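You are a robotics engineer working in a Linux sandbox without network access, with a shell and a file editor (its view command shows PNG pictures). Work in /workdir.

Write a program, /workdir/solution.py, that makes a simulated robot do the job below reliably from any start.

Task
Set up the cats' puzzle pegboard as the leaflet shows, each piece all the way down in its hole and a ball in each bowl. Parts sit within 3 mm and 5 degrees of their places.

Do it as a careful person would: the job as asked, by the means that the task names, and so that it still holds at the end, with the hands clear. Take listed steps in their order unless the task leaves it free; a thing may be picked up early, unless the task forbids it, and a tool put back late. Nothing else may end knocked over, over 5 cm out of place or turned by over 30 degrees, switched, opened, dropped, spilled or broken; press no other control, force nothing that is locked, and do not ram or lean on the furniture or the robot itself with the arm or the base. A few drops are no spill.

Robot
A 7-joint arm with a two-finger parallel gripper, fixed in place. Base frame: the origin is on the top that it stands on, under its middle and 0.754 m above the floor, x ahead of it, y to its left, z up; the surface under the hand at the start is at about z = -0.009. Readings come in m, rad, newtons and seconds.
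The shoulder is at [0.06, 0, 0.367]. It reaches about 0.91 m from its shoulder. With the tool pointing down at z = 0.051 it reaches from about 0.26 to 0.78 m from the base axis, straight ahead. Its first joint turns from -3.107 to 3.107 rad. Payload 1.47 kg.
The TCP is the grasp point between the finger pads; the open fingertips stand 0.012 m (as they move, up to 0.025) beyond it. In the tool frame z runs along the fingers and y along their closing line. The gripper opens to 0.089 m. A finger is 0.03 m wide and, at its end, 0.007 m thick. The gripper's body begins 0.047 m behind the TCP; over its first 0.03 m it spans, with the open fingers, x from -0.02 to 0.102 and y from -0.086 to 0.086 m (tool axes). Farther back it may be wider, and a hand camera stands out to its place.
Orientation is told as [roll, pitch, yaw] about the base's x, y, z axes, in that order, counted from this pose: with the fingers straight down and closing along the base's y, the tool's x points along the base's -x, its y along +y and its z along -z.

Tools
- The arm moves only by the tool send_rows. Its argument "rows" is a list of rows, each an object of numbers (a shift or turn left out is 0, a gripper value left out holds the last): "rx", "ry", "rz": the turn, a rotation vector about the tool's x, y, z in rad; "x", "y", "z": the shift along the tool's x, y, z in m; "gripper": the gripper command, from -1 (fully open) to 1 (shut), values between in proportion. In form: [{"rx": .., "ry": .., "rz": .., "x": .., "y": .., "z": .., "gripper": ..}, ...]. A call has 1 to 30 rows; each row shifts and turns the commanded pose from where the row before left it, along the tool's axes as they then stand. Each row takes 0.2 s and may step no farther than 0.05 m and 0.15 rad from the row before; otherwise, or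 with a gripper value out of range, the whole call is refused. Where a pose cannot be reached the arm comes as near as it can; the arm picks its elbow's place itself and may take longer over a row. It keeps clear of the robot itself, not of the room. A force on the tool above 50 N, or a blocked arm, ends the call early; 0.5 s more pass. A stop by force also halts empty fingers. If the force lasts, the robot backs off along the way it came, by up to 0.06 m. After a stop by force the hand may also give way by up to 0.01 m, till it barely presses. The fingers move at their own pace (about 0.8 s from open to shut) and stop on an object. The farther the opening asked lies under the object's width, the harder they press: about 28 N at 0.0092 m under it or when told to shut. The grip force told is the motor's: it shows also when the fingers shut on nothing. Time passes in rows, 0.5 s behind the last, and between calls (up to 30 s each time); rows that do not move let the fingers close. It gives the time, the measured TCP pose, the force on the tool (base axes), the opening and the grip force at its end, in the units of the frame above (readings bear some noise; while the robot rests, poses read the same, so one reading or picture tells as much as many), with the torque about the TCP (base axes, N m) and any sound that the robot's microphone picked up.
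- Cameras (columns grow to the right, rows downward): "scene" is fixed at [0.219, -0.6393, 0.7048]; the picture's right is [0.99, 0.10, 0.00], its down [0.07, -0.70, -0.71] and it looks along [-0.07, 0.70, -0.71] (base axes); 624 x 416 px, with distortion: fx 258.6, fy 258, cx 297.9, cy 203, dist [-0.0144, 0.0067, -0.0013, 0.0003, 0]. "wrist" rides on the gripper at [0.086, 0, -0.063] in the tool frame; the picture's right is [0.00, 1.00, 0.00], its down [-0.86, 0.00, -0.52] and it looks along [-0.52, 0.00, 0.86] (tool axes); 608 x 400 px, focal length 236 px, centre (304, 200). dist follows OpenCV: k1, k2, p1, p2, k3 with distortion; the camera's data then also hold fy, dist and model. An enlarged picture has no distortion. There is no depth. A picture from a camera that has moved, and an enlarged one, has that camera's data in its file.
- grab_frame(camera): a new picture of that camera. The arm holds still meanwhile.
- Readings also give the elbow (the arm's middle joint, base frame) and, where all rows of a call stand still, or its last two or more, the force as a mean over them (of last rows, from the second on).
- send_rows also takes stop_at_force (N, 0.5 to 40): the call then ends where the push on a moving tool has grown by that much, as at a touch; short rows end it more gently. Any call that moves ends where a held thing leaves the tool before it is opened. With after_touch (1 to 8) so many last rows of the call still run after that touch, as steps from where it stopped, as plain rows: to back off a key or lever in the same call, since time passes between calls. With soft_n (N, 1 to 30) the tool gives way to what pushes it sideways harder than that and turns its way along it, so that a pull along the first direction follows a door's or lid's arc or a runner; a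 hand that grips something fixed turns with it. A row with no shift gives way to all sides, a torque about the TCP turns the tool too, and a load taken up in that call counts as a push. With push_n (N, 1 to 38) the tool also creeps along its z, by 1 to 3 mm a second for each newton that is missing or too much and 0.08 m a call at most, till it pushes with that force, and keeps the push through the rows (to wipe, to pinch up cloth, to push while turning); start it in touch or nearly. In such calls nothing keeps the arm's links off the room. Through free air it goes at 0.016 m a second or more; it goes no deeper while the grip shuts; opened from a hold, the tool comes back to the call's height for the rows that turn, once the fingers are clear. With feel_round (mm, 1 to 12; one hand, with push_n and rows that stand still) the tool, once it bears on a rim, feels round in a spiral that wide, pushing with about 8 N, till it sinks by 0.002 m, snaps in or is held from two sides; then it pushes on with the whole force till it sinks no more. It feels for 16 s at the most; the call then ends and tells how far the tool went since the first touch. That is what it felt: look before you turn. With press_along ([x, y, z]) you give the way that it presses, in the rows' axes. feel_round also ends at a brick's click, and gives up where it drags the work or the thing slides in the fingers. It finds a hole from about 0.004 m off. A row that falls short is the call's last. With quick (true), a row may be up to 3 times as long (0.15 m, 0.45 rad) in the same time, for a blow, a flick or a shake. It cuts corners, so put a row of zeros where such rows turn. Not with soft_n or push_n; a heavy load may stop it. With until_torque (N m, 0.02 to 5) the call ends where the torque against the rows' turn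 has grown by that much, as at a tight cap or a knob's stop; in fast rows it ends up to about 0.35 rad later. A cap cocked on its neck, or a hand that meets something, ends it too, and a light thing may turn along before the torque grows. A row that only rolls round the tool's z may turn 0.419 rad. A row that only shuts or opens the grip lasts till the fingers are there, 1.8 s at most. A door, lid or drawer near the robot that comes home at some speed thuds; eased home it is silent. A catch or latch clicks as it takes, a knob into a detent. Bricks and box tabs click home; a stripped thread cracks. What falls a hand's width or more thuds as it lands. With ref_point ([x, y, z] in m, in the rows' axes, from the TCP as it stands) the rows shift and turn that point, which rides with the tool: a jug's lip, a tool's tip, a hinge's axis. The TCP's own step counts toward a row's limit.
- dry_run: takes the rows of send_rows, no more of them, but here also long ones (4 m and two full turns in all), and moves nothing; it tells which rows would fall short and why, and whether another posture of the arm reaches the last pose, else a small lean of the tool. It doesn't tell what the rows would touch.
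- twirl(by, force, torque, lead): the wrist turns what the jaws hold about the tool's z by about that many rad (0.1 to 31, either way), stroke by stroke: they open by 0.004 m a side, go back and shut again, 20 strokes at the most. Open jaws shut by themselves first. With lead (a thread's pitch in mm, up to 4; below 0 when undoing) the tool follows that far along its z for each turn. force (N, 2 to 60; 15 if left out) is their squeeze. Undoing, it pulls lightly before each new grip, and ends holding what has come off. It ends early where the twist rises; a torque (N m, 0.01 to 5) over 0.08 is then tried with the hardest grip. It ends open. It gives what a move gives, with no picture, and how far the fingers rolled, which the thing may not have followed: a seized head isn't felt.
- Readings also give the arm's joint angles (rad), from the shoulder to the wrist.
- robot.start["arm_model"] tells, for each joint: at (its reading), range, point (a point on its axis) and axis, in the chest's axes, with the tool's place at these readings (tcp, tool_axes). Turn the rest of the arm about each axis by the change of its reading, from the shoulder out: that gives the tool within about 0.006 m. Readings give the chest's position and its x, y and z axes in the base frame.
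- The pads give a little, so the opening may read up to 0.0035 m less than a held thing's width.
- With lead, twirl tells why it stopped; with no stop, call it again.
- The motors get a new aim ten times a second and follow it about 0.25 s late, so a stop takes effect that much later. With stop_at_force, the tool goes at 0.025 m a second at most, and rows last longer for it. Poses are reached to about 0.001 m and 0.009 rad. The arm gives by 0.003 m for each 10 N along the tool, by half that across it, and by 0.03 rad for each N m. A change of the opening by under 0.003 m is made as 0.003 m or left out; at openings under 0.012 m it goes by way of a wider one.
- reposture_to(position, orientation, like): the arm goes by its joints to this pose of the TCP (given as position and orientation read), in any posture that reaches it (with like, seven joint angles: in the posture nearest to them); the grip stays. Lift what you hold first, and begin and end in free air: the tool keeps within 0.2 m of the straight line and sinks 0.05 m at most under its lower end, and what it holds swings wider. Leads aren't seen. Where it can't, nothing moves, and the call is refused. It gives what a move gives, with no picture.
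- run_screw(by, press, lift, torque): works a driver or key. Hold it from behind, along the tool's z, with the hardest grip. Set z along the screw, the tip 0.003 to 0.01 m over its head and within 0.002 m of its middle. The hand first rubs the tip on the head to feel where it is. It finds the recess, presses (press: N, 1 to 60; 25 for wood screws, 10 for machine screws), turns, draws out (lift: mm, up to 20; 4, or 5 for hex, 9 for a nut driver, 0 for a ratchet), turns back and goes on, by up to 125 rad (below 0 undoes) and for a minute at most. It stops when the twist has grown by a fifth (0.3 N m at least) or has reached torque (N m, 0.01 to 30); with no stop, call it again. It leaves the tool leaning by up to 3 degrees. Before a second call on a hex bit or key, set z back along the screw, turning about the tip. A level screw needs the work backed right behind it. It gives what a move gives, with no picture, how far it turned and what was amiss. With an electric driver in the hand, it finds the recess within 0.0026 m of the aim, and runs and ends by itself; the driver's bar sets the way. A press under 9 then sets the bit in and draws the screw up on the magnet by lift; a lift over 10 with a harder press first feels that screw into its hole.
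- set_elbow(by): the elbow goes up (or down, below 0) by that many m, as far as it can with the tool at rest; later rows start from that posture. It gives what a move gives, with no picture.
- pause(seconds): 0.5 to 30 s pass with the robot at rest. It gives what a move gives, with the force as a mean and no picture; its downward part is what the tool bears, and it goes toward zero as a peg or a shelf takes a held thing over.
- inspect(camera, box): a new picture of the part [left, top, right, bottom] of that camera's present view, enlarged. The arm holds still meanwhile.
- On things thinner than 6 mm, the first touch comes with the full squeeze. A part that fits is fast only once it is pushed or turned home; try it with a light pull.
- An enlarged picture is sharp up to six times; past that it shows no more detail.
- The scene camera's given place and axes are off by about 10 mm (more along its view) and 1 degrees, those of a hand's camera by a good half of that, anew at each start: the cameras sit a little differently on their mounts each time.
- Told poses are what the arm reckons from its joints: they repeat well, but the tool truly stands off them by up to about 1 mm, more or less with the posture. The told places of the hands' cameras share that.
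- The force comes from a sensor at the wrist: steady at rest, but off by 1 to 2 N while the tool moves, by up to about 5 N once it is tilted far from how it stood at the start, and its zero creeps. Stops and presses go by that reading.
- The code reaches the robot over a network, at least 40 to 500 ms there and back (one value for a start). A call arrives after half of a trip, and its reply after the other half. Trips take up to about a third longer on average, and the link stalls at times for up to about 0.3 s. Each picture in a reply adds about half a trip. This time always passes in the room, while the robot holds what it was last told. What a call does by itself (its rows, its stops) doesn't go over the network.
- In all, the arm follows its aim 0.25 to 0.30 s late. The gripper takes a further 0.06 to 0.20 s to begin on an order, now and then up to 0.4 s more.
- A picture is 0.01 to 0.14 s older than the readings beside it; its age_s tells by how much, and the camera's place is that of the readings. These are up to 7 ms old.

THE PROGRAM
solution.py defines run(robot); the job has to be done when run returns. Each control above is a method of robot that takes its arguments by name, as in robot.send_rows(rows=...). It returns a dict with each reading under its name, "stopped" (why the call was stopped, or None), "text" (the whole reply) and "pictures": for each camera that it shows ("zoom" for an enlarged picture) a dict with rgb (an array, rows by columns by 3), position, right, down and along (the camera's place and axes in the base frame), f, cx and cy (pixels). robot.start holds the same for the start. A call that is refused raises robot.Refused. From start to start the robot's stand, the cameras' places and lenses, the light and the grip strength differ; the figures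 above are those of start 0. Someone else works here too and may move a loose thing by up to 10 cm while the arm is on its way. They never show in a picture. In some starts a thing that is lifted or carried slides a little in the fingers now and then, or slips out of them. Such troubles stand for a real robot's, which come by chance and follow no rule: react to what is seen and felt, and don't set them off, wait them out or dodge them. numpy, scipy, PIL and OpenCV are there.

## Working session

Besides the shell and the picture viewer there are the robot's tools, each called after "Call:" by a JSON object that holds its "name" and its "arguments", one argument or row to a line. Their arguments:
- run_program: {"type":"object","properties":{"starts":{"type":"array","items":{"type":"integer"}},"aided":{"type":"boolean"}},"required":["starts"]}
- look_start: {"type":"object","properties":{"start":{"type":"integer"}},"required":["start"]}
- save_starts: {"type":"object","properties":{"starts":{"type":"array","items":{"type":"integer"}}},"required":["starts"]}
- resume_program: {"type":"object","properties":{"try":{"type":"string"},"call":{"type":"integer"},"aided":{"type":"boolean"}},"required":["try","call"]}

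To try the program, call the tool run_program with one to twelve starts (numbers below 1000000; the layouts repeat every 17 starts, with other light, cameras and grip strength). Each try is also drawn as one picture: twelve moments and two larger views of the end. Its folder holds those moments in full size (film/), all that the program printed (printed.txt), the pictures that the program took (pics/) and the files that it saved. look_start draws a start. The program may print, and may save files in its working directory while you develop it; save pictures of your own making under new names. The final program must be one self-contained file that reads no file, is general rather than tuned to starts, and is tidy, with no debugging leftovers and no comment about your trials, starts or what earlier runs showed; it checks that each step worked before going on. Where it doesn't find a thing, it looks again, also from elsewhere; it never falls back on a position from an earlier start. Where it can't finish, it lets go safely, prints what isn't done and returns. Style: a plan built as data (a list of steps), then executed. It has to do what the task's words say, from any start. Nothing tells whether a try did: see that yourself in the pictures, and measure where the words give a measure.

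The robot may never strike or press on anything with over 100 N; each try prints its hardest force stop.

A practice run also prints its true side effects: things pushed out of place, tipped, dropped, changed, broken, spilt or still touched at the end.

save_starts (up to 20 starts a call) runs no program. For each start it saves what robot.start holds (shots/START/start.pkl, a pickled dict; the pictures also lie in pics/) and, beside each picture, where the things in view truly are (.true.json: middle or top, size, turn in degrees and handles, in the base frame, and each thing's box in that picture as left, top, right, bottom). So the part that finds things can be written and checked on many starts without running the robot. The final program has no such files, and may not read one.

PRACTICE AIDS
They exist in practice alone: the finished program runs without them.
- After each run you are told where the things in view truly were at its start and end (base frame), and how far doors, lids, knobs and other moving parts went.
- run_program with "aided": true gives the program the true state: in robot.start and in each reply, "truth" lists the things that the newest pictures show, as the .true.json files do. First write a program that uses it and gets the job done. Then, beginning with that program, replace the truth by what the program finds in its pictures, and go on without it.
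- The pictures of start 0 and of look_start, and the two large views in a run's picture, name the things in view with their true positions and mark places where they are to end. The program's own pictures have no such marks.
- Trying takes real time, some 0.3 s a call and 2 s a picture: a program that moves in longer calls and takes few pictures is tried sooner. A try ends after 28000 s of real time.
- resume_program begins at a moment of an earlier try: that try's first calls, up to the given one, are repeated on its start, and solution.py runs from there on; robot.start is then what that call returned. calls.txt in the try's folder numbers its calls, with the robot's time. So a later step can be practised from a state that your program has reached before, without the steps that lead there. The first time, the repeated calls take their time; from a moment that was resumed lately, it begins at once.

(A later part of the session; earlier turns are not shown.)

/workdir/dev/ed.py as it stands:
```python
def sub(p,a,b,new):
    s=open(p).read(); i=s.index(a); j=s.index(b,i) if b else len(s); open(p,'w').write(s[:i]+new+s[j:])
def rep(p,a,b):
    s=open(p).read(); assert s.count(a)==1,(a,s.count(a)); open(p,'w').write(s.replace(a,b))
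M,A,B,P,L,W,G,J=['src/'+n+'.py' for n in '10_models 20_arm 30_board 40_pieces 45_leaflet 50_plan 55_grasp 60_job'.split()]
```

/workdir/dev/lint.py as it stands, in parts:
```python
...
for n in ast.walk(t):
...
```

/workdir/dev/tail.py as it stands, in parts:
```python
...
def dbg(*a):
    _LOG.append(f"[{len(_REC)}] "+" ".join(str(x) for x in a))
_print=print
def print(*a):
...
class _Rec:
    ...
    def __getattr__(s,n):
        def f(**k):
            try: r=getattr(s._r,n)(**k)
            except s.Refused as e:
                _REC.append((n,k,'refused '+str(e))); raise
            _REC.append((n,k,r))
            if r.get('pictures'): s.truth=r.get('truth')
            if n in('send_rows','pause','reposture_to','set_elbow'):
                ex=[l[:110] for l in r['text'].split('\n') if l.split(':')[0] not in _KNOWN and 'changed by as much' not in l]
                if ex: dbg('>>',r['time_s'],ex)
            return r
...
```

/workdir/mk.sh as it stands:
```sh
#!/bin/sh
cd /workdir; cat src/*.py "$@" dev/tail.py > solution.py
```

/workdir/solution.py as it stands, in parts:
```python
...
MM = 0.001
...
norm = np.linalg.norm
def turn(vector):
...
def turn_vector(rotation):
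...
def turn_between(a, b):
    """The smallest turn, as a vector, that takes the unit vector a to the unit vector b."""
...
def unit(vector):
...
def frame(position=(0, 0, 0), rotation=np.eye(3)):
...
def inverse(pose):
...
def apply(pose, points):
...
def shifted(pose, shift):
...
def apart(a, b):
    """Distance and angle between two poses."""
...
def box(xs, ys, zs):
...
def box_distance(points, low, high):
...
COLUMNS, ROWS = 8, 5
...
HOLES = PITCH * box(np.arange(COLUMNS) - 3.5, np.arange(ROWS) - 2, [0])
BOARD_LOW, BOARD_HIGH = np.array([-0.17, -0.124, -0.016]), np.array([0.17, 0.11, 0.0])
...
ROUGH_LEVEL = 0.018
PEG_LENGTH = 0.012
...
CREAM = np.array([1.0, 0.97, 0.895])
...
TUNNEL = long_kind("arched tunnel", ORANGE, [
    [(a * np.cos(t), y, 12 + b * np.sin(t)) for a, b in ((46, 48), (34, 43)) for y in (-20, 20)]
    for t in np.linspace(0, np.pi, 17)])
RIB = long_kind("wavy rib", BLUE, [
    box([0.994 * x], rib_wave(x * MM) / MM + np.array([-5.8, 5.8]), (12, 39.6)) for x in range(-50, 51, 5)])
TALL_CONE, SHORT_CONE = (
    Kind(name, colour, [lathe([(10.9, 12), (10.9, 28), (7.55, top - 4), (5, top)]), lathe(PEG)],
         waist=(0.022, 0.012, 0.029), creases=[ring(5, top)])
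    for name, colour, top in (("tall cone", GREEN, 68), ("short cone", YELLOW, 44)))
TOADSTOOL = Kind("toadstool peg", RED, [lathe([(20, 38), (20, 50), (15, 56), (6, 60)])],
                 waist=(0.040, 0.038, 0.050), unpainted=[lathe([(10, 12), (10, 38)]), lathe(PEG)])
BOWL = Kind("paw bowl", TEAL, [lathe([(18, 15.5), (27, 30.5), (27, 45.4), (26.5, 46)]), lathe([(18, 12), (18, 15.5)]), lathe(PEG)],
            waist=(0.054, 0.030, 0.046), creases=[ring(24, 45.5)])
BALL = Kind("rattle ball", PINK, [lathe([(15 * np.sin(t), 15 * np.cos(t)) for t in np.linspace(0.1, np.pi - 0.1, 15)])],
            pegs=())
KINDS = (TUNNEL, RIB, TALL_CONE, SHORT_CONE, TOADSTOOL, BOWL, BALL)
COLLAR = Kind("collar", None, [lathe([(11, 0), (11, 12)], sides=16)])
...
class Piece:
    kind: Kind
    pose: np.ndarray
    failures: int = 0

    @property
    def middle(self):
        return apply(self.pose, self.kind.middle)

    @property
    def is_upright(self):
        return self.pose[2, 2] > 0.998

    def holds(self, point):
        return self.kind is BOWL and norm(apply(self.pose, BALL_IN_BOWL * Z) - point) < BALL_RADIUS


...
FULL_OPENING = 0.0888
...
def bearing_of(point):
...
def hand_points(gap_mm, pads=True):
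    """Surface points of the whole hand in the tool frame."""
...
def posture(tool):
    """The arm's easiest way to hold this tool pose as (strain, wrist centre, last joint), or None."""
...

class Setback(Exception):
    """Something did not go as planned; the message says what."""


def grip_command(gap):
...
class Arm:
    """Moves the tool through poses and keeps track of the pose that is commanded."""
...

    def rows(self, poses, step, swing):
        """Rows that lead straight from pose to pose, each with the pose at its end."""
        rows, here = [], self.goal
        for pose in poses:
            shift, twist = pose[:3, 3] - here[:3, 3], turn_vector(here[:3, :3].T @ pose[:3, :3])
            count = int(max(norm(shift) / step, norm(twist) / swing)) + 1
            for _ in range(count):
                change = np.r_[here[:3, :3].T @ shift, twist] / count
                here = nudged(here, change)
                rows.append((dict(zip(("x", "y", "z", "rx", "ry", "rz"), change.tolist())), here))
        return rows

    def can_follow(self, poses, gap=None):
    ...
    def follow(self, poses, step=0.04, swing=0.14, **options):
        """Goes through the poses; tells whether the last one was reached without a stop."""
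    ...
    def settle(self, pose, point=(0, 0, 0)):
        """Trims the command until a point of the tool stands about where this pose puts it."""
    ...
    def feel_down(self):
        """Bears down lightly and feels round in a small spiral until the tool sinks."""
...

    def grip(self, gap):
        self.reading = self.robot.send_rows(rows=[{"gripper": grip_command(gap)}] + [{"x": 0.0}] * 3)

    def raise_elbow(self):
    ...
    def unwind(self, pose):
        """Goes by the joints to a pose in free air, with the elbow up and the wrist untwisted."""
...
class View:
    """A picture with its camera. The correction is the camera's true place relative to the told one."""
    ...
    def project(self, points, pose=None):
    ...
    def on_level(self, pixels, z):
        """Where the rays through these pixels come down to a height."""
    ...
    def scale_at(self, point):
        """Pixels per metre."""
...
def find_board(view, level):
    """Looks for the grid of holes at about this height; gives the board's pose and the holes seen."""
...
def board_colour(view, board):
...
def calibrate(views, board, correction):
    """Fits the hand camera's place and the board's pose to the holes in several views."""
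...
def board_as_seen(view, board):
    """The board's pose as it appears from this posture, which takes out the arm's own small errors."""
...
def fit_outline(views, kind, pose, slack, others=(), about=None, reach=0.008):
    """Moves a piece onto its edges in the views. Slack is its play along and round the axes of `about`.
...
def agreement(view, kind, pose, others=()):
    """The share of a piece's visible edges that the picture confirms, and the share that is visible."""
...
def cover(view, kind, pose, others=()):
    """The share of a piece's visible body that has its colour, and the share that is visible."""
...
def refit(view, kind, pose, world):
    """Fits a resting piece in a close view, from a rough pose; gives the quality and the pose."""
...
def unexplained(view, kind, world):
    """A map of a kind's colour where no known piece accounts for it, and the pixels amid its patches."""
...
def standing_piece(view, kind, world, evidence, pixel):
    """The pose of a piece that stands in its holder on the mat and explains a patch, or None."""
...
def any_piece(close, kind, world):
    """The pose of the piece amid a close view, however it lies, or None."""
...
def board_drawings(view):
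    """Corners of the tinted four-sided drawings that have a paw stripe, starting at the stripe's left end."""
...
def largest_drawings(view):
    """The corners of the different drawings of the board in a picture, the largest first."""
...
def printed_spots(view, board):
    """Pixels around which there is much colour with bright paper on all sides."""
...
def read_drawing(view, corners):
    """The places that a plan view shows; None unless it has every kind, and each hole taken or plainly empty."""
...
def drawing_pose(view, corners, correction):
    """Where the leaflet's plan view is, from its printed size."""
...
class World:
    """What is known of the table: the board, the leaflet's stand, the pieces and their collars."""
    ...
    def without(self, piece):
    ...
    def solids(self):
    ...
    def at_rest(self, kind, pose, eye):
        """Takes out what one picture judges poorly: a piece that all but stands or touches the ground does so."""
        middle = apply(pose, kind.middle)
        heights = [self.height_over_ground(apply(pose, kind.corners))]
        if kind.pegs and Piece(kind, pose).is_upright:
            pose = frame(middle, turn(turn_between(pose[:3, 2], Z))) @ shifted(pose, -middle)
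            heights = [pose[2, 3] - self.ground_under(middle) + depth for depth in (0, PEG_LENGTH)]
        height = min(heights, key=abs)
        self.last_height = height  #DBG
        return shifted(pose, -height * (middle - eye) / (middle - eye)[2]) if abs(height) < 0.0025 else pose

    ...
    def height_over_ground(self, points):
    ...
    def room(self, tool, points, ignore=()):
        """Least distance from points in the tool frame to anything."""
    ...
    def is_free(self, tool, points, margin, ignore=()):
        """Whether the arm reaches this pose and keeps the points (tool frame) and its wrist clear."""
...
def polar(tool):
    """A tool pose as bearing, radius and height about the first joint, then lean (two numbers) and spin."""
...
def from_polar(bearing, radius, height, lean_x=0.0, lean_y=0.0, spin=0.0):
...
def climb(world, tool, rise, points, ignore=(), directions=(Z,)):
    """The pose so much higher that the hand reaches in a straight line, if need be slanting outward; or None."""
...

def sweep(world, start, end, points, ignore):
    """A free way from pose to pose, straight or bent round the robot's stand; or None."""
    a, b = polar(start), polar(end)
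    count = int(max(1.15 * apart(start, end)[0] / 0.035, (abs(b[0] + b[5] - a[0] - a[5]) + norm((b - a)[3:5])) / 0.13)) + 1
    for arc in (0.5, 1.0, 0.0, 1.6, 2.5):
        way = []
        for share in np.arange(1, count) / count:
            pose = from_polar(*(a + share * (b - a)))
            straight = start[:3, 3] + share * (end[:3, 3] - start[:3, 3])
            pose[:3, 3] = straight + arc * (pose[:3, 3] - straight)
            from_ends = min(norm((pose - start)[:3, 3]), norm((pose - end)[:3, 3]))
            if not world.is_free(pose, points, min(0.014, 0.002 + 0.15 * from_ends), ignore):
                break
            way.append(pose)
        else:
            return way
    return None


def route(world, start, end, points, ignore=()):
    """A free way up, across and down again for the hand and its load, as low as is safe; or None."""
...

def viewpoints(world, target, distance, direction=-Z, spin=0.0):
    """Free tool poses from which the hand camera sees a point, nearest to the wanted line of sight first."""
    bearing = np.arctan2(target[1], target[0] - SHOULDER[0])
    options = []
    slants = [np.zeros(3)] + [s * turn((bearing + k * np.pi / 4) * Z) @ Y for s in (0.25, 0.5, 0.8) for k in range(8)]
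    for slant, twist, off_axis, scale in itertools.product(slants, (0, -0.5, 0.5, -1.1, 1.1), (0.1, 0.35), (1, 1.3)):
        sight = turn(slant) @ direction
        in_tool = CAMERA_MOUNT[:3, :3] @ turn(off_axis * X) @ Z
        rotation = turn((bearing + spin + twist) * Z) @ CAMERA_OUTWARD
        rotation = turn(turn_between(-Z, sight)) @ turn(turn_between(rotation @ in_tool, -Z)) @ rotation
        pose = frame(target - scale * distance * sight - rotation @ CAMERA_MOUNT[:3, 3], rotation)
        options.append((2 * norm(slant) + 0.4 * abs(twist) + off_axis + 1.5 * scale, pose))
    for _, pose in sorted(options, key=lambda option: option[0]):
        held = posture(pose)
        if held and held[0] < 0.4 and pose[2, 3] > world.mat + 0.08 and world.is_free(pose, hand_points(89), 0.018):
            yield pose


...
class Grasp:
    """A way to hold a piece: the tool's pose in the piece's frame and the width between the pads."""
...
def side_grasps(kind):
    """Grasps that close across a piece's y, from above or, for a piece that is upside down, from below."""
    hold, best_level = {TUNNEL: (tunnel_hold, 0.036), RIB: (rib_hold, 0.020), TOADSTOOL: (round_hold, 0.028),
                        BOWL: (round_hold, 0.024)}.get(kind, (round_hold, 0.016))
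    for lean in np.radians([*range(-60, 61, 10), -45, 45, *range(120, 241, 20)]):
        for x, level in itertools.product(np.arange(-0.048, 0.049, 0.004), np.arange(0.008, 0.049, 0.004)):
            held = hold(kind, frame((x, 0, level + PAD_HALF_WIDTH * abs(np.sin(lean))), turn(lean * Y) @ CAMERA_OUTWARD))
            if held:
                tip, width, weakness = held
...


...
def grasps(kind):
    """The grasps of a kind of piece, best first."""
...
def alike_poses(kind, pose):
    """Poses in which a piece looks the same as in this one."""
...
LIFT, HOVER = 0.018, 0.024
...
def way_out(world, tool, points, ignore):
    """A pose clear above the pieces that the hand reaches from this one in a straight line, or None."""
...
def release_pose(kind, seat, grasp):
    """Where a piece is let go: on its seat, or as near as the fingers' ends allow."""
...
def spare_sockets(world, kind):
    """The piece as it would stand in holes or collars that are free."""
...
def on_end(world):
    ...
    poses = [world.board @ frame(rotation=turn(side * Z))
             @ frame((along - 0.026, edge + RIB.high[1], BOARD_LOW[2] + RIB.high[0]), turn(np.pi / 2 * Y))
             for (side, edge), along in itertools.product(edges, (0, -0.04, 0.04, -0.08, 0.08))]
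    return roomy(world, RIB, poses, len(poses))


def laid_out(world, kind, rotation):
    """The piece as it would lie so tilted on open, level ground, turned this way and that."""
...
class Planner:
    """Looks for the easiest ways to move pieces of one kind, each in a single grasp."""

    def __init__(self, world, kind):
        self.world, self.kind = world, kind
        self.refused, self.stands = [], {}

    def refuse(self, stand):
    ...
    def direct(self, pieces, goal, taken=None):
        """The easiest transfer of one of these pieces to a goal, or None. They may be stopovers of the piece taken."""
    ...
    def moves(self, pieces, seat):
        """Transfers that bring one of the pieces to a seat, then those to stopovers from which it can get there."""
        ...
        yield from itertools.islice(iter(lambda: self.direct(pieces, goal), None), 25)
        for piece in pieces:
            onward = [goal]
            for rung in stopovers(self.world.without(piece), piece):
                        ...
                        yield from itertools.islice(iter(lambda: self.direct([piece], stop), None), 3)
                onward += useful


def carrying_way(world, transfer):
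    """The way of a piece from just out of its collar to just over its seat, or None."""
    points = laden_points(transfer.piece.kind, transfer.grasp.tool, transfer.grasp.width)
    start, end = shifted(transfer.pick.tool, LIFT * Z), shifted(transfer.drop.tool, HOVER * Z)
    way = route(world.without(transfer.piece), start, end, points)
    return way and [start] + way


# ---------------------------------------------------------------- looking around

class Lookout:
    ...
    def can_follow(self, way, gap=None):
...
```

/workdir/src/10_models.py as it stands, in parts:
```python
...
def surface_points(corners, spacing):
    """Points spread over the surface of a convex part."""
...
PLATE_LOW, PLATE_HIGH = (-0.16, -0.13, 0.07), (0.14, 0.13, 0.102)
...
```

```bash
cd /workdir && cat > src/60_job.py <<'E'
# ---------------------------------------------------------------- looking around

class Lookout:
    """Moves the hand through free air and keeps the world up to date from its camera."""

    def __init__(self, robot):
        self.robot = robot
        self.arm = Arm(robot)
        self.world = self.white = self.plan_view = None
        self.correction = np.zeros(6)
        self.stock = Counter()
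        self.last_seen = []
        self.search_slants = itertools.cycle([0 * X, 0.4 * X, -0.4 * Y, -0.4 * X])

    def view(self):
        picture = self.robot.grab_frame(camera="wrist")["pictures"]["wrist"]
        return View(picture, self.correction, self.arm.pose, self.arm.gap, self.white)

    def zoom(self, view, pixels, border=25):
        """An enlarged picture of the part of the present view that holds these pixels."""
        size = np.array(view.shape[::-1])
        low, high = np.clip((pixels.min(axis=0) - border, pixels.max(axis=0) + border), 0, size)
        extent = size * max(((high - low) / size).max(), 0.2)
        corner = np.clip((low + high - extent) / 2, 0, size - extent)
        reply = self.robot.inspect(camera="wrist", box=np.r_[corner, corner + extent].round().astype(int).tolist())
        return View(reply["pictures"]["zoom"], self.correction, self.arm.pose, self.arm.gap, self.white)

    def travel(self, pose, load=()):
        """Takes the hand, with the piece that it may hold, to a pose by a free way; tells whether it got there."""
        points = np.vstack([hand_points(round(self.arm.gap / MM))]
                           + [apply(inverse(self.arm.pose) @ piece.pose, piece.kind.points) for piece in load])
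        for way in itertools.islice(routes(self.world, self.arm.goal, pose, points, load), 4):
            if self.arm.can_follow(way):
                return self.arm.follow(way, *(LADEN_PACE if load else ()))
        return False

    def rise(self, bearing):
        """Brings the hand high above the table, with the elbow up and the wrist untwisted."""
        heading, radius, height = polar(self.arm.goal)[:3]
        shift = turn(heading * Z) @ (np.clip(radius, 0.3, 0.5) - radius, 0, max(0.40 - height, 0))
        self.arm.follow([shifted(self.arm.goal, shift)])
        return self.arm.pose[2, 3] > 0.34 and any(self.arm.unwind(from_polar(bearing, r, 0.38)) for r in (0.33, 0.40, 0.47))

    def look(self, target, distance, direction=-Z, spin=0.0):
        """A picture of a point from about this distance and direction, or None where the arm gets none."""
        for count, pose in enumerate(itertools.islice(viewpoints(self.world, target, distance, direction, spin), 12)):
            if count == 5 or count == 0 and self.arm.is_wound_up:
                self.rise(bearing_of(target))
            if self.travel(pose):
                self.arm.open_to(FULL_OPENING)
                return self.view()
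        dbg("no view", target, distance)  #DBG
        return None

    def locate_board(self):
        """Finds the board with the hand camera, beginning where the scene camera shows it."""
        hint, _ = find_board(View(self.robot.start["pictures"]["scene"]), ROUGH_LEVEL)
        targets = [from_polar(bearing, radius, ROUGH_LEVEL) for radius in (0.3, 0.5) for bearing in (0, -0.8, 0.8, -1.6, 1.6)]
        for target in targets if hint is None else [hint] + targets:
            self.world = World(frame(target[:3, 3]))
            self.rise(bearing_of(target[:3, 3]))
            for spin in (0.0, 0.7, -0.7):
                view = self.look(self.world.board[:3, 3], 0.38, spin=spin)
                board, holes = (None, 0) if view is None else find_board(view, ROUGH_LEVEL)
                if board is None:
                    break
                self.world.board = board
                if holes > len(HOLES) - ROWS:
                    self.white = board_colour(view, board) / CREAM
                    return
        raise Setback("the pegboard was not found")

    def read_leaflet(self):
        """Looks round the board for the leaflet; gives the places that its plan view shows."""
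        for side, (slant, spin) in itertools.product((0, 1.6, -1.6, np.pi), ((0.75, 0), (0.6, 0.8), (0.6, -0.8), (1.0, 0.3))):
            outward = self.world.board[:3, :3] @ turn(side * Z) @ Y
            view = self.look(self.world.board[:3, 3] + 0.27 * outward + 0.06 * Z, 0.42, unit(slant * outward - Z), spin)
            for pixel in [] if view is None else printed_spots(view, self.world.board):
                near = self.zoom(view, pixel[None], (110, 72))
                for rough in largest_drawings(near)[:2]:
                    close = self.zoom(view, view.project(near.on_level(rough, self.world.mat)), 17)
                    for corners in board_drawings(close):
                        places = read_drawing(close, corners)
                        if places:
                            self.plan_view = close, corners
                            self.world.leaflet = drawing_pose(close, corners, self.correction)
                            dbg("leaflet", len(places), round(sum(norm(p.pose - 1) * (i + 1) for i, p in enumerate(places)), 3))  #DBG
                            self.stock = Counter(place.kind for place in places)
                            return places
        raise Setback("the leaflet could not be read")

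    def survey(self):
        """Calibrates the hand camera on the board's holes, and notes the pieces and the collars in which they stand."""
        world = self.world
        bearing = bearing_of(world.board[:3, 3])
        views = []
        for distance, spin, slant in ((0.26, -0.8, 0.3), (0.24, -1.9, 0.45), (0.2, -1.5, 0),
                                      (0.2, 0, 0.45), (0.2, 1.5, 0), (0.24, 1.9, 0.45)):
            view = self.look(world.board[:3, 3], distance, turn((bearing + spin) * Z) @ turn(slant * Y) @ -Z, spin)
            if view is not None:
                views.append(view)
                world.board, self.correction = calibrate(views, world.board, self.correction)
        if len(views) < 3:
            raise Setback("the pegboard could not be seen from enough sides")
        beside = [view for side in (-1, 1) if (view := self.look(apply(world.board, 0.27 * side * X), 0.28))]
        world.board, self.correction = calibrate(views + beside, world.board, self.correction)
        world.leaflet = drawing_pose(*self.plan_view, self.correction)
        for view in beside:
            self.take_in(view)
        self.search()
        world.collars = [Piece(COLLAR, piece.pose @ frame(x * X)) for piece in world.pieces for x in piece.kind.pegs
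                         if piece.is_upright and abs(piece.pose[2, 3] - world.mat) < MM]

    def missing(self):
        return self.stock - Counter(piece.kind for piece in self.world.pieces)

    def forget(self, piece):
        dbg("forget", piece.kind.name, piece.middle.round(3))  #DBG
        self.world.pieces.remove(piece)
        self.last_seen.append(piece.middle * (1, 1, 0) + self.world.mat * Z)

    def take_in(self, view, thorough=False):
        """Forgets the pieces that a picture shows to be gone, and notes those that it shows anew.

        Being thorough means looking closer at whatever has the colour of a missing piece, which may have fallen.
        """
        world = self.world
        for piece in list(world.pieces):
            if unit(view.pose[:3, 3] - piece.middle)[2] > 0.6:
                coloured, shown = cover(view, piece.kind, piece.pose, world.without(piece).solids())
                if shown > 0.7 and coloured < 0.3:
                    self.forget(piece)
        for closer, kind in itertools.product((False, True)[:1 + thorough], KINDS):
            tried = []
            while self.missing()[kind] and len(tried) < 4:
                evidence, patches = unexplained(view, kind, world)
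                pixel = next((pixel for pixel in patches if all(norm(pixel - other) > 5 for other in tried)), None)
                if pixel is None:
                    break
                if closer:
                    border = 1.7 * kind.size * view.scale_at(view.on_level(pixel, world.mat + 0.03)[0])
                    pose = any_piece(self.zoom(view, pixel[None], border), kind, world)
                else:
                    pose = standing_piece(view, kind, world, evidence, pixel)
                if pose is None:
                    tried.append(pixel)
                else:
                    world.pieces.append(Piece(kind, pose))
                    if closer or world.collars: dbg("found", kind.name, closer, versus_truth(kind, pose))  #DBG

    def search(self):
        """Looks where a piece was last seen, over the board and all round it, until none is missing."""
        near = apply(self.world.board, [(0.27, 0, 0), (0, 0, 0), (-0.27, 0, 0)])
        far = apply(self.world.board, box((0.42, 0, -0.42), (-0.24, 0.14), [0]))
        start = self.last_seen[-1] if self.last_seen else self.arm.pose[:3, 3]
        spots = self.last_seen + [spot for ring in (near, far) for spot in sorted(ring, key=lambda spot: norm(spot - start))]
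        self.last_seen = []
        direction = turn(next(self.search_slants)) @ -Z if self.missing() else None
        for spot in spots:
            if self.missing() and (view := self.look(spot, 0.26, direction)):
                self.take_in(view, thorough=True)

    def measure(self, piece):
        """Refits a resting piece in a close picture, or forgets it if it is not there; gives the wide picture."""
        view = self.view()
        close = self.zoom(view, view.project(apply(piece.pose, piece.kind.corners)))
        sure, pose = refit(close, piece.kind, piece.pose, self.world.without(piece))
        dbg("measure", piece.kind.name, round(sure, 2), ((pose - piece.pose)[:3, 3] / MM).round(1), round(apart(pose, piece.pose)[1], 3), "h", round(LAST[0] / MM, 1), versus_truth(piece.kind, pose))  #DBG
        if sure > 0.5:
            piece.pose = pose
        else:
            self.forget(piece)
        self.take_in(view)
        return view


# ---------------------------------------------------------------- handling the pieces

POISE = 0.003


class Handler:
    """Takes a piece to a seat. While it holds one, `held` is the piece's pose in the tool frame."""

    def __init__(self, lookout):
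        self.lookout, self.arm = lookout, lookout.arm
        self.piece = self.width = self.held = None
        self.failed_tools = []

    @property
    def world(self):
        return self.lookout.world

    @property
    def grasp(self):
        return Grasp(inverse(self.held), self.width, 0)

    @property
    def is_holding(self):
        return self.piece is not None and self.arm.gap > self.width - 0.009

    def choose(self, kind, moves):
        """The first of a planner's moves that the arm confirms it can make, or None.

        What has failed before is avoided at first. The second round starts afresh from an easy posture.
        """
        for patience, avoided in ((4, self.failed_tools), (60, [])):
            if patience > 4 or self.arm.is_wound_up:
                self.lookout.rise(bearing_of(self.world.board[:3, 3]))
            planner = Planner(self.world, kind, avoided)
            for transfer in itertools.islice(moves(planner), patience):
                pick, drop = transfer.pick, transfer.drop
                there = next(routes(self.world, self.arm.goal, pick.above, hand_points(round(pick.opening / MM))), None)
                across = carrying_way(self.world, transfer)
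                if there and across and self.arm.can_follow(there + [pick.tool] + across + [drop.tool, drop.above], drop.opening):
                    dbg("transfer", kind.name, "cost", np.round([transfer.grasp.cost, pick.cost, drop.cost], 2), "pick", polar(pick.tool).round(2), "drop", polar(drop.tool).round(2))  #DBG
                    return transfer
                dbg("refused", there is None, across is None, polar(pick.tool).round(2), polar(drop.tool).round(3))  #DBG
                planner.refuse(drop if there and self.arm.can_follow(there + [pick.tool], pick.opening) else pick)
        return None

    def pick(self, transfer):
        """Looks at the piece once more, feels its way down around it, grips it and lifts it."""
        piece, stand, expected = transfer.piece, transfer.pick, transfer.piece.pose
        self.arm.open_to(min(self.arm.gap, stand.opening))
        if not self.lookout.travel(stand.above):
            raise Setback("the hand did not get above it")
        self.arm.open_to(stand.opening)
        self.lookout.measure(piece)
        distance, angle = apart(piece.pose, expected)
        if piece not in self.world.pieces or distance > 0.005 or angle > 0.1:
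            raise Setback("it is not where it was seen")
        tool = piece.pose @ inverse(expected) @ stand.tool
        if not self.arm.follow([shifted(stand.above, (tool - stand.tool)[:3, 3]), tool], step=0.005, stop_at_force=7):
            self.arm.follow([stand.above], step=0.008)
            raise Setback("the fingers met something on their way to it")
        self.arm.settle(tool)
        self.arm.grip(transfer.grasp.width - 0.012)
        dbg("gripped", self.arm.gap, round(transfer.grasp.width, 4), self.arm.reading["finger_force"], self.arm.force, (apply(inverse(self.arm.pose), tool[:3, 3]) / MM).round(1))  #DBG
        off = inverse(self.arm.pose) @ tool
        self.piece, self.width = piece, transfer.grasp.width
        self.held = frame(off[:3, 3] * (1, 0, 1), turn(turn_vector(off[:3, :3]) * Y)) @ inverse(transfer.grasp.tool)
        self.check_hold()
        lifted = shifted(self.arm.goal, LIFT * Z)
        if not any(self.move([lifted], step=0.004, stop_at_force=15) for _ in range(3)):
            raise Setback("it does not come free")

    def check_hold(self):
        self.piece.pose = self.arm.pose @ self.held
        if not self.is_holding:
            raise Setback("it is not in the fingers")

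    def move(self, poses, **options):
        """Moves with the piece; tells whether the last pose was reached."""
        reached = self.arm.follow(poses, **options)
        self.check_hold()
        return reached

    def sight(self, seat):
        """Measures the piece in the fingers and the holes around it; gives the seat as seen from here."""
        kind, expected = self.piece.kind, self.piece.pose
        view = self.lookout.view()
        close = self.lookout.zoom(view, view.project(apply(expected, kind.corners)))
        closing = abs(self.held[1, :3])
        slack = np.r_[0.004 - 0.003 * closing, (0.01 + 0.14 * closing + 0.09 * Z * (kind is RIB)) * bool(kind.pegs)]
        others = self.world.without(self.piece).solids()
        for scope in (1, 2.5):
            pose = fit_outline([close], kind, expected, scope * slack, others, expected @ frame(kind.middle), scope * 0.008)
            match, _ = agreement(close, kind, pose, others)
            dbg("sight", (apply(inverse(expected) @ pose, kind.middle) - kind.middle).round(4) / MM, np.degrees(turn_vector((inverse(expected) @ pose)[:3, :3])).round(1), round(match, 2), versus_truth(kind, pose))  #DBG
            if match > 0.6:
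                self.held = inverse(self.arm.pose) @ pose
                break
        self.check_hold()
        return board_as_seen(view, self.world.board) @ inverse(self.world.board) @ seat

    def aim(self, seat):
        """The tool pose that puts the held piece on its seat with the least turning."""
        kind, now = self.piece.kind, self.piece.pose
        if kind.is_long:
            rotation = min(alike_poses(kind, seat), key=lambda pose: apart(pose, now)[1])[:3, :3]
        else:
            rotation = turn(turn_between(now[:3, 2], seat[:3, 2]) * bool(kind.pegs)) @ now[:3, :3]
        tool = release_pose(kind, frame(seat[:3, 3], rotation), self.grasp) @ self.grasp.tool
        if self.world.room(tool, hand_points(round(self.arm.gap / MM)), [self.piece]) < 0:
            raise Setback("it has slid too far in the fingers")
        return tool

    def is_in(self, seat):
        """Whether the peg is so far down its hole that the piece drops home when it is let go."""
        x, y, height = (self.piece.pose - seat)[:3, 3]
        dbg("   at", np.round([x, y, height], 4) / MM, self.arm.force)  #DBG
        return height < 0.005 and np.hypot(x, y) < 0.004 and self.piece.pose[2, 2] > 0.995

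    def insert(self, seat):
        """Eases the peg down. Where it meets the rim it feels round for the hole, and then looks whether it is in."""
        seen = self.sight(seat)
        for _ in range(3):
            home = self.aim(seen)
            spare = self.world.height_over_ground(apply(home, hand_points(round(self.arm.gap / MM))))
            poised = shifted(home, (seen[2, 3] + PEG_LENGTH + POISE - (home @ self.held)[2, 3]) * Z)
            self.move([poised], step=0.005, stop_at_force=6)
            self.arm.settle(poised, self.held[:3, 3])
            self.press_down(home)
            if self.is_in(seen):
                return
            if spare > 0.003:
                self.arm.feel_down()
                self.check_hold()
            else:
                self.arm.stir()
                self.press_down(home)
            if self.is_in(self.sight(seat)):
                return
            self.move([shifted(self.arm.goal, (poised[2, 3] + 2 * POISE - self.arm.pose[2, 3]) * Z)], step=0.004)
            seen = self.sight(seat)
        raise Setback("its peg did not find the hole")

    def press_down(self, tool):
        self.move([shifted(self.arm.goal, (tool[2, 3] - MM - self.arm.pose[2, 3]) * Z)], step=0.0015, stop_at_force=5)

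    def lay_down(self, seat):
        """Lowers a piece that goes into no hole until it rests, or as far as the fingers allow."""
        home = self.aim(self.sight(seat))
        self.move([shifted(home, LIFT * Z)], step=0.005, stop_at_force=5)
        self.arm.settle(shifted(home, LIFT * Z))
        self.press_down(home)
        if apart(self.arm.pose, home)[0] > 0.006:
            raise Setback("it did not get all the way down")

    def other_drops(self, seats, avoided):
        """Seats and stands that suit the present hold: at the given seats or else in spare sockets."""
        kind = self.piece.kind
        planner = Planner(self.world, kind, avoided)
        for goal in [Piece(kind, seat) for seat in seats] + spare_sockets(self.world.without(self.piece), kind):
            for stand in itertools.islice(iter(lambda: planner.drop(goal, self.grasp, self.piece), None), 2):
                self.arm.raise_elbow()
                dbg("other drop", goal.middle.round(3), polar(stand.tool).round(2))  #DBG
                yield goal.pose, stand
                planner.refuse(stand)

    def deliver(self, transfer, origin):
        """Leaves the held piece on its seat or, failing that, where it came from or wherever it can stand."""
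        drops = itertools.chain([(transfer.seat, transfer.drop)], self.other_drops([transfer.seat, origin], []))
        for seat, stand in itertools.islice(drops, 8):
            try:
                arrived = self.lookout.travel(shifted(stand.tool, HOVER * Z), [self.piece])
                self.check_hold()
                if arrived:
                    (self.insert if self.piece.kind.pegs and seat[2, 2] > 0.99 else self.lay_down)(seat)
                    self.piece.pose = seat
                    return self.let_go(stand.opening)
            except Setback as e:  #DBG
                dbg("setback", e)  #DBG
                if not self.is_holding: raise  #DBG
            except Setback:
                if not self.is_holding:
                    raise
        raise Setback("it could not be put in")

    def let_go(self, opening):
        """Opens the fingers and draws the hand away."""
        self.arm.grip(opening)
        above = way_out(self.world, self.arm.goal, hand_points(round(self.arm.gap / MM)), [self.piece])
        self.piece = self.width = self.held = None
        self.arm.follow([self.arm.goal @ frame(-0.07 * Z) if above is None else above], step=0.012)

    def give_up(self):
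        """Lowers whatever the fingers still hold until it rests, and lets go."""
        if self.is_holding:
            height = apply(self.arm.pose, hand_points(round(self.arm.gap / MM)))[:, 2].min() - self.world.mat
            self.arm.follow([shifted(self.arm.goal, -height * Z)], step=0.002, stop_at_force=4)
        if self.piece is not None:
            self.lookout.forget(self.piece)
            self.let_go(self.width + 0.008)

    def bring(self, transfer):
        """Makes a transfer and looks where the piece has come to rest."""
        piece, origin = transfer.piece, transfer.piece.pose
        try:
            self.pick(transfer)
            self.deliver(transfer, origin)
        except Setback:
            piece.failures += 1
            self.failed_tools.append(transfer.pick.tool)
            self.give_up()
            raise
        view = self.lookout.measure(piece)
        piece.pose = self.world.board @ inverse(board_as_seen(view, self.world.board)) @ piece.pose
        dbg("rests", ((piece.pose - transfer.seat)[:3, 3] / MM).round(1))  #DBG


# ---------------------------------------------------------------- the job

MOST_MOVES = 14


@dataclass
class Step:
    title: str
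    places: list


def build_plan(places):
    """The leaflet's steps in their order, each with the places that it fills."""
    stages = [("tunnel and ribs", (TUNNEL, RIB)), ("cones", (TALL_CONE, SHORT_CONE)),
              ("toadstool and bowls", (TOADSTOOL, BOWL)), ("balls", (BALL,))]
    return [Step(title, [place for kind in kinds for place in places if place.kind is kind]) for title, kinds in stages]


class Job:
    def __init__(self, robot):
        self.lookout = Lookout(robot)
        self.handler = Handler(self.lookout)
        self.places, self.due = [], []

    @property
    def world(self):
        return self.lookout.world

    def prepare(self):
        self.lookout.locate_board()
        self.places = self.lookout.read_leaflet()
        self.lookout.survey()

    def occupant(self, place):
        """The piece that sits in a place, or None."""
        for piece in self.world.pieces:
            off = inverse(self.world.board @ place.pose) @ piece.pose
            if piece.kind is place.kind is BALL and norm(off[:3, 3]) < 0.012:
                return piece
            if (piece.kind is place.kind and norm(off[:3, 3]) < 0.0025 and piece.is_upright
                    and (not piece.kind.is_long or abs(off[0, 0]) > 0.998)):
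                return piece
        return None

    def unfilled(self, places):
        return [place for place in places if not self.occupant(place)]

    def next_transfer(self, place):
        """A transfer that fills a place, leads towards that, or takes a piece out of the way; or None."""
        seat = self.world.board @ place.pose
        placed = [self.occupant(other) for other in self.due]
        loose = [piece for piece in self.world.pieces if piece not in placed]
        pieces = [piece for piece in loose if piece.kind is place.kind]
        if not pieces:
            return None
        transfer = self.handler.choose(place.kind, lambda planner: planner.moves(pieces, seat))
        spots = np.array([seat[:3, 3]] + [piece.middle for piece in pieces])
        gaps = {piece: norm(spots - piece.middle, axis=1).min() - piece.kind.size for piece in loose if piece not in pieces}
        for other in sorted(gaps, key=gaps.get)[:3]:
            if transfer is None and gaps[other] < 0.07:
                transfer = self.handler.choose(other.kind, lambda planner: planner.moves_aside(other, spots))
        return transfer

    def fill(self, place):
        """Moves pieces until the right one is seen to sit in a place, or nothing more can be done for it."""
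        for _ in range(MOST_MOVES):
            self.lookout.search()
            transfer = None if self.occupant(place) else self.next_transfer(place)
            if transfer is None:
                return
            try:
                self.handler.bring(transfer)
            except Setback as setback:
                print(f"The {transfer.piece.kind.name}: {setback}.")

    def carry_out(self, step):
        """Fills a step's places, then looks over the board and makes good what is amiss so far."""
        self.due += step.places
        for _ in range(3):
            for place in self.unfilled(self.due):
                self.fill(place)
            if view := self.lookout.look(self.world.board[:3, 3], 0.3):
                self.lookout.take_in(view)
            if not self.unfilled(self.due):
                return
        raise Setback(f"the step '{step.title}' could not be finished")


def run(robot):
    job = Job(robot)
    try:
        job.prepare()
        for step in build_plan(job.places):
            job.carry_out(step)
    except (Setback, robot.Refused) as reason:
        job.handler.give_up()
        print(f"Stopped: {reason}. Not done: {'; '.join(map(str, job.unfilled(job.places))) or 'everything'}.")
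    else:
        print(f"All {len(job.places)} pieces sit where the leaflet shows them.")
E
cat > tmp/e.py <<'E'
exec(open('dev/ed.py').read())
rep(A,'''class Setback(Exception):''','''LADEN_PACE = 0.025, 0.11


class Setback(Exception):''')
rep(A,'''    def rows(self, poses''','''    @property
    def is_wound_up(self):
        """Whether the shoulder's joints have drifted far against each other."""
        return abs(self.reading["joint angles"][2]) > 1.4

    def rows(self, poses''')
rep(A,'''    def grip(self, gap):
        self.reading = self.robot.send_rows(rows=[{"gripper": grip_command(gap)}] + [{"x": 0.0}] * 3)
''','''    def stir(self):
        """Circles a little lower down, which unlike feeling cannot run the fingers' ends into the board."""
        lower = shifted(self.goal, -0.002 * Z)
        self.follow([shifted(lower, 0.0009 * turn(k * np.pi / 3 * Z) @ X) for k in range(12)] + [lower])

    def grip(self, gap):
        self.reading = self.robot.send_rows(rows=[{"gripper": grip_command(gap)}] + [{"x": 0.0}] * 3)

    def open_to(self, gap):
        if abs(self.gap - gap) > 0.0015:
            self.grip(gap)
''')
sub(W,'def sweep(','def viewpoints','''def sweeps(world, start, end, points, ignore):
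    """Free ways from pose to pose, straight or bent round the robot's stand."""
    a, b = polar(start), polar(end)
    count = int(max(1.15 * apart(start, end)[0] / 0.035, (abs(b[0] + b[5] - a[0] - a[5]) + norm((b - a)[3:5])) / 0.13)) + 1
    for arc in (0.5, 1.0, 1.6, 0.0, 2.5):
        way = []
        for share in np.arange(1, count) / count:
            pose = from_polar(*(a + share * (b - a)))
            straight = start[:3, 3] + share * (end[:3, 3] - start[:3, 3])
            pose[:3, 3] = straight + arc * (pose[:3, 3] - straight)
            from_ends = min(norm((pose - start)[:3, 3]), norm((pose - end)[:3, 3]))
            if not world.is_free(pose, points, min(0.014, 0.002 + 0.15 * from_ends), ignore):
                break
            way.append(pose)
        else:
            yield way


def routes(world, start, end, points, ignore=()):
    """Free ways up, across and down again for the hand and its load, the lower ones first."""
    for lift in (0.015, 0.03, 0.045, 0.06, 0.08, 0.11, 0.15, 0.22, 0):
        floor = min(start[2, 3], end[2, 3]) + lift
        first, last = (climb(world, pose, floor - pose[2, 3], points, ignore) for pose in (start, end))
        for way in [] if first is None or last is None else sweeps(world, first, last, points, ignore):
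            yield [first] * (first is not start) + way + [last] * (last is not end) + [end]


''')
rep(W,"self.last_height = height  #DBG","LAST[0] = height  #DBG")
rep(G,"way = route(world.without(transfer.piece), start, end, points)","way = next(routes(world, start, end, points, [transfer.piece]), None)")
rep(G,'''    def __init__(self, world, kind):
        self.world, self.kind = world, kind
        self.refused, self.stands = [], {}''','''    def __init__(self, world, kind, avoided=()):
        self.world, self.kind = world, kind
        self.refused, self.stands = list(avoided), {}''')
rep(G,'''                onward += useful
''','''                onward += useful

    def moves_aside(self, piece, spots):
        """Transfers that take a piece well away from these spots."""
        world = self.world.without(piece)
        stops = spare_sockets(world, self.kind)
        if not (self.kind.pegs and piece.is_upright):
            stops += laid_out(world, self.kind, piece.pose[:3, :3])
        for stop in stops:
            if norm(spots - stop.middle, axis=1).min() > 0.08 + self.kind.size:
                yield from itertools.islice(iter(lambda: self.direct([piece], stop), None), 3)
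''')
rep(G,"        for piece in pieces:\n            onward","        for piece in sorted(pieces, key=lambda piece: piece.is_upright):\n            onward")
rep(G,"edge + RIB.high[1], BOARD_LOW","edge + RIB.high[1] + 0.0007, BOARD_LOW")
rep(G,'''np.arange(0.008, 0.049, 0.004)):''','''np.arange(0.012, 0.049, 0.004)):''')
s=open('dev/tail.py').read()
s=s.replace("_print=print","""LAST=[0]
def versus_truth(kind,pose):
    m=apply(pose,kind.middle); T=[t for t in _ROBOT.truth or [] if t['name']==kind.name]
    tilt=np.degrees(np.arccos(min(1,pose[2,2])))*bool(kind.pegs)
    if not T: return f"@{m.round(4)} tilt {tilt:.0f}"
    t=min(T,key=lambda t:norm(t['centre']-m))
    return f"| err {((m-t['centre'])/MM).round(1)} tilt {tilt:.0f}/{t.get('tilt')}"
_print=print""",1).replace("and 'changed by as much' not in l]","and 'changed by as much' not in l and 'so far' not in l]")
open('dev/tail.py','w').write(s)
E
python tmp/e.py && ./mk.sh && python dev/lint.py
cat > dev/simplan.py <<'E'
import os; os.environ['OPENBLAS_NUM_THREADS']='1'
import sys,time,itertools; sys.path[:0]=['.','dev']
import solution as S, kit, numpy as np
def first(w,kind,moves,here):
    pl=S.Planner(w,kind); nr=0
    for tr in itertools.islice(moves(pl),60):
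        there=next(S.routes(w,here,tr.pick.above,S.hand_points(round(tr.pick.opening*1e3))),None)
        if there and S.carrying_way(w,tr): return tr,nr
        pl.refuse(tr.drop if there else tr.pick); nr+=1
    return None,nr
if __name__=='__main__':
  t=time.time(); print([len(S.grasps(k)) for k in S.KINDS],time.time()-t)
  for n in map(int,sys.argv[1:]):
    w=kit.world(S,n); loose=list(w.pieces); here=S.from_polar(0,.35,.25); out=''; T=time.time()
    for pl in kit.places(S):
        t=time.time(); seat=w.board@pl.pose
        tr,nr=first(w,pl.kind,lambda p:p.moves([p for p in loose if p.kind is pl.kind],seat),here)
        if nr: out+=f" refused{nr}"
        if tr: here=tr.drop.above
        if tr is None: out+=f' {pl.kind.name[:3]}:NONE({time.time()-t:.0f}s)'; continue
        lean=np.degrees(np.arccos(-tr.pick.tool[2,2]*.999999))
        if tr.seat is not seat: out+=' VIA'
        if tr.cost>.5: out+=f' {pl.kind.name[:3]}:{tr.grasp.cost:.1f}+{tr.pick.cost:.1f}+{tr.drop.cost:.1f}@{lean:.0f}({time.time()-t:.0f}s)'
        loose.remove(tr.piece); tr.piece.pose=seat
    print(n,f'{time.time()-T:.0f}s',out,flush=True)
E
export OMP_NUM_THREADS=1 OPENBLAS_NUM_THREADS=1; (timeout 560 python dev/simplan.py 1 2 3 4 5 6 7 8 > tmp/a.txt 2>&1 &  timeout 560 python dev/simplan.py 9 10 11 12 13 14 16 0 > tmp/b.txt 2>&1; wait); cat tmp/a.txt tmp/b.txt
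```

```text
undefined {} unused []
[2785, 1587, 807, 807, 1293, 1296, 5] 8.637434720993042
1 12s  wav:0.8+0.1+0.1@20(1s) paw:0.7+0.3+0.1@40(4s) rat:0.0+0.1+0.5@17(0s) rat:0.4+0.4+0.5@32(1s)
2 20s  arc:0.5+0.1+0.5@30(14s) sho:0.4+0.3+0.0@0(1s)
3 20s  arc:0.3+0.0+0.4@10(9s) wav:0.8+0.1+0.1@10(5s)
4 12s  wav:0.8+0.0+0.1@20(1s) sho:1.0+0.0+0.0@20(2s) paw:0.8+0.5+0.1@40(4s) rat:0.0+0.1+0.5@0(1s) rat:0.0+0.1+0.5@17(0s) rat:0.4+0.7+0.5@32(1s)
5 8s  wav:0.5+0.1+0.0@10(1s) sho:0.4+0.2+0.0@0(0s) rat:0.0+0.0+0.5@0(0s) rat:0.0+0.1+0.5@17(1s)
6 7s 
7 22s  wav:1.2+0.1+0.4@30(16s) rat:0.0+0.1+0.5@0(1s)
8 12s  wav:0.7+0.0+0.1@20(1s) sho:0.4+0.3+0.0@0(0s) paw:0.7+0.3+0.1@40(5s) rat:0.0+0.1+0.5@17(0s) rat:0.4+0.4+0.5@32(1s)
[2785, 1587, 807, 807, 1293, 1296, 5] 8.694277286529541
9 7s 
10 35s  wav:2.3+0.3+0.2@40(29s) rat:0.0+0.0+0.5@0(1s)
11 11s  wav:0.7+0.0+0.1@20(1s) sho:0.6+0.1+0.0@10(1s) paw:0.7+0.4+0.1@40(4s) rat:0.0+0.1+0.5@17(0s) rat:0.4+0.6+0.5@32(1s)
12 61s  arc:1.5+0.1+0.3@30(51s) wav:0.6+0.1+0.0@10(4s)
13 8s  wav:0.6+0.1+0.1@20(1s) paw:0.4+0.2+0.1@30(1s) rat:0.0+0.1+0.5@17(0s) rat:0.0+0.2+0.5@17(1s)
14 25s  arc:0.8+0.0+0.2@10(19s)
16 10s  wav:0.7+0.1+0.1@20(1s) paw:0.7+0.2+0.1@40(4s) rat:0.0+0.1+0.5@17(0s) rat:0.4+0.4+0.5@17(1s)
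```

```bash
cd /workdir && cat > tmp/t.py <<'E'
import sys; sys.path[:0]=['.','dev']
import solution as S, kit, numpy as np
for n in (0,15,12,2,14,3):
    w=kit.world(S,n); seat=w.board@kit.places(S)[0].pose
    print(n,seat[:3,3].round(4),np.degrees(np.arctan2(seat[1,0],seat[0,0])).round(1),'corner in tunnel frame',(S.apply(S.inverse(seat),(.14,-.13,.07))*1e3).round(1),[round(1e3*S.box_distance(S.apply(S.shifted(seat,h*S.Z),S.TUNNEL.points),S.PLATE_LOW,S.PLATE_HIGH).min(),1) for h in (0,.006,.012,.015,.024)])
E
python tmp/t.py; ls runs/014_start0/pics | head -40
```

```text
0 [ 0.1615 -0.1123  0.003 ] -131.7 corner in tunnel frame [27.5 -4.3 67. ] [np.float64(7.9), np.float64(2.0), np.float64(-2.6), np.float64(-4.3), np.float64(-8.9)]
15 [ 0.1554 -0.1327  0.006 ] -140.4 corner in tunnel frame [ 10.1 -11.9  64. ] [np.float64(4.8), np.float64(-1.1), np.float64(-4.3), np.float64(-4.3), np.float64(-4.4)]
12 [ 0.1834 -0.1026  0.007 ] -96.9 corner in tunnel frame [ 32.4 -39.8  63. ] [np.float64(22.4), np.float64(21.1), np.float64(20.2), np.float64(19.8), np.float64(19.8)]
2 [ 0.2007 -0.0075  0.009 ] -94.0 corner in tunnel frame [126.4 -52.   61. ] [np.float64(39.8), np.float64(39.1), np.float64(38.6), np.float64(38.5), np.float64(38.1)]
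14 [ 0.1729 -0.1256  0.005 ] -102.1 corner in tunnel frame [ 11.2 -31.3  65. ] [np.float64(12.9), np.float64(11.5), np.float64(11.5), np.float64(11.4), np.float64(11.4)]
3 [ 0.1982 -0.0965  0.005 ] -90.7 corner in tunnel frame [ 34.2 -57.8  65. ] [np.float64(38.5), np.float64(38.1), np.float64(37.9), np.float64(37.9), np.float64(37.8)]
000_scene.json
000_scene.png
000_wrist.json
000_wrist.png
006_wrist.json
006_wrist.png
010_wrist.json
010_wrist.png
011_zoom.json
011_zoom.png
012_zoom.json
012_zoom.png
015_wrist.json
015_wrist.png
019_wrist.json
019_wrist.png
023_wrist.json
023_wrist.png
026_wrist.json
026_wrist.png
030_wrist.json
030_wrist.png
034_wrist.json
034_wrist.png
038_wrist.json
038_wrist.png
042_wrist.json
042_wrist.png
047_wrist.json
047_wrist.png
```

```bash
cd /workdir && cat > tmp/e.py <<'E'
exec(open('dev/ed.py').read())
rep(J,'''        self.check_hold()
        lifted = shifted(self.arm.goal, LIFT * Z)''','''        self.check_hold()

    def lift(self):
        lifted = shifted(self.arm.goal, LIFT * Z)''')
rep(J,"feels its way down around it, grips it and lifts it.","feels its way down around it and grips it.")
rep(J,'''    def deliver(self, transfer, origin):
        """Leaves the held piece on its seat or, failing that, where it came from or wherever it can stand."""
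        drops = itertools.chain([(transfer.seat, transfer.drop)], self.other_drops([transfer.seat, origin], []))
''','''    def deliver(self, transfer):
        """Takes the gripped piece to its seat or, failing that, back again or to wherever it can stand."""
        drops = itertools.chain([(transfer.seat, transfer.drop)], self.other_drops([transfer.seat, self.piece.pose]))
        self.lift()
''')
rep(J,"def other_drops(self, seats, avoided):","def other_drops(self, seats):")
rep(J,"planner = Planner(self.world, kind, avoided)\n        for goal","planner = Planner(self.world, kind)\n        for goal")
rep(J,"piece, origin = transfer.piece, transfer.piece.pose","piece = transfer.piece")
rep(J,"self.deliver(transfer, origin)","self.deliver(transfer)")
E
python tmp/e.py
cat > dev/e8.py <<'E'
_carry=Job.carry_out
def _test(job,step):
    global PLATE_LOW
    H=job.handler; arm=H.arm; L=job.lookout; w=job.world
    seat=w.board@job.places[0].pose
    if box_distance(apply(shifted(seat,.012*Z),TUNNEL.points),PLATE_LOW,PLATE_HIGH).min()>0: return _carry(job,step)
    piece=[p for p in w.pieces if p.kind is TUNNEL][0]
    true=PLATE_LOW; PLATE_LOW=(-.16,-.13,.1)
    tr=H.choose(TUNNEL,lambda p:p.moves([piece],seat)); PLATE_LOW=true
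    H.pick(tr); H.lift(); out=seat[:3,1]; al=seat[:3,0]
    ok=L.travel(shifted(tr.drop.tool,.04*out+.03*Z),[piece]); H.check_hold()
    if not ok: raise Setback('no way')
    seen=H.sight(seat); home=H.aim(seen)
    for h,x in ((.03,0),(.03,.01),(.03,.02),(.03,-.01),(.02,0),(.016,0),(.0135,0),(.0135,.015)):
        a=shifted(home,.035*out+h*Z+x*al)
        H.move([a],step=.01)
        H.move([shifted(a,-.037*out)],step=.0015,stop_at_force=3); dbg('PRINT touch',h,x,((inverse(seen)@H.piece.pose)[:3,3]/MM).round(1),round(1e3*box_distance(apply(H.piece.pose,np.vstack([surface_points(p,.001) for p in TUNNEL.parts])),PLATE_LOW,PLATE_HIGH).min(),1),str(arm.reading['stopped'])[:30])
        if x==0: v=L.view(); L.zoom(v,v.project(np.array([[.14,-.13,.08]])),60); L.robot.inspect(camera='scene',box=[200,170,320,250])
        H.move([a],step=.01)
    raise Setback('test over')
Job.carry_out=_test
E
./mk.sh dev/e8.py; python dev/lint.py
```

```text
undefined {} unused []
```

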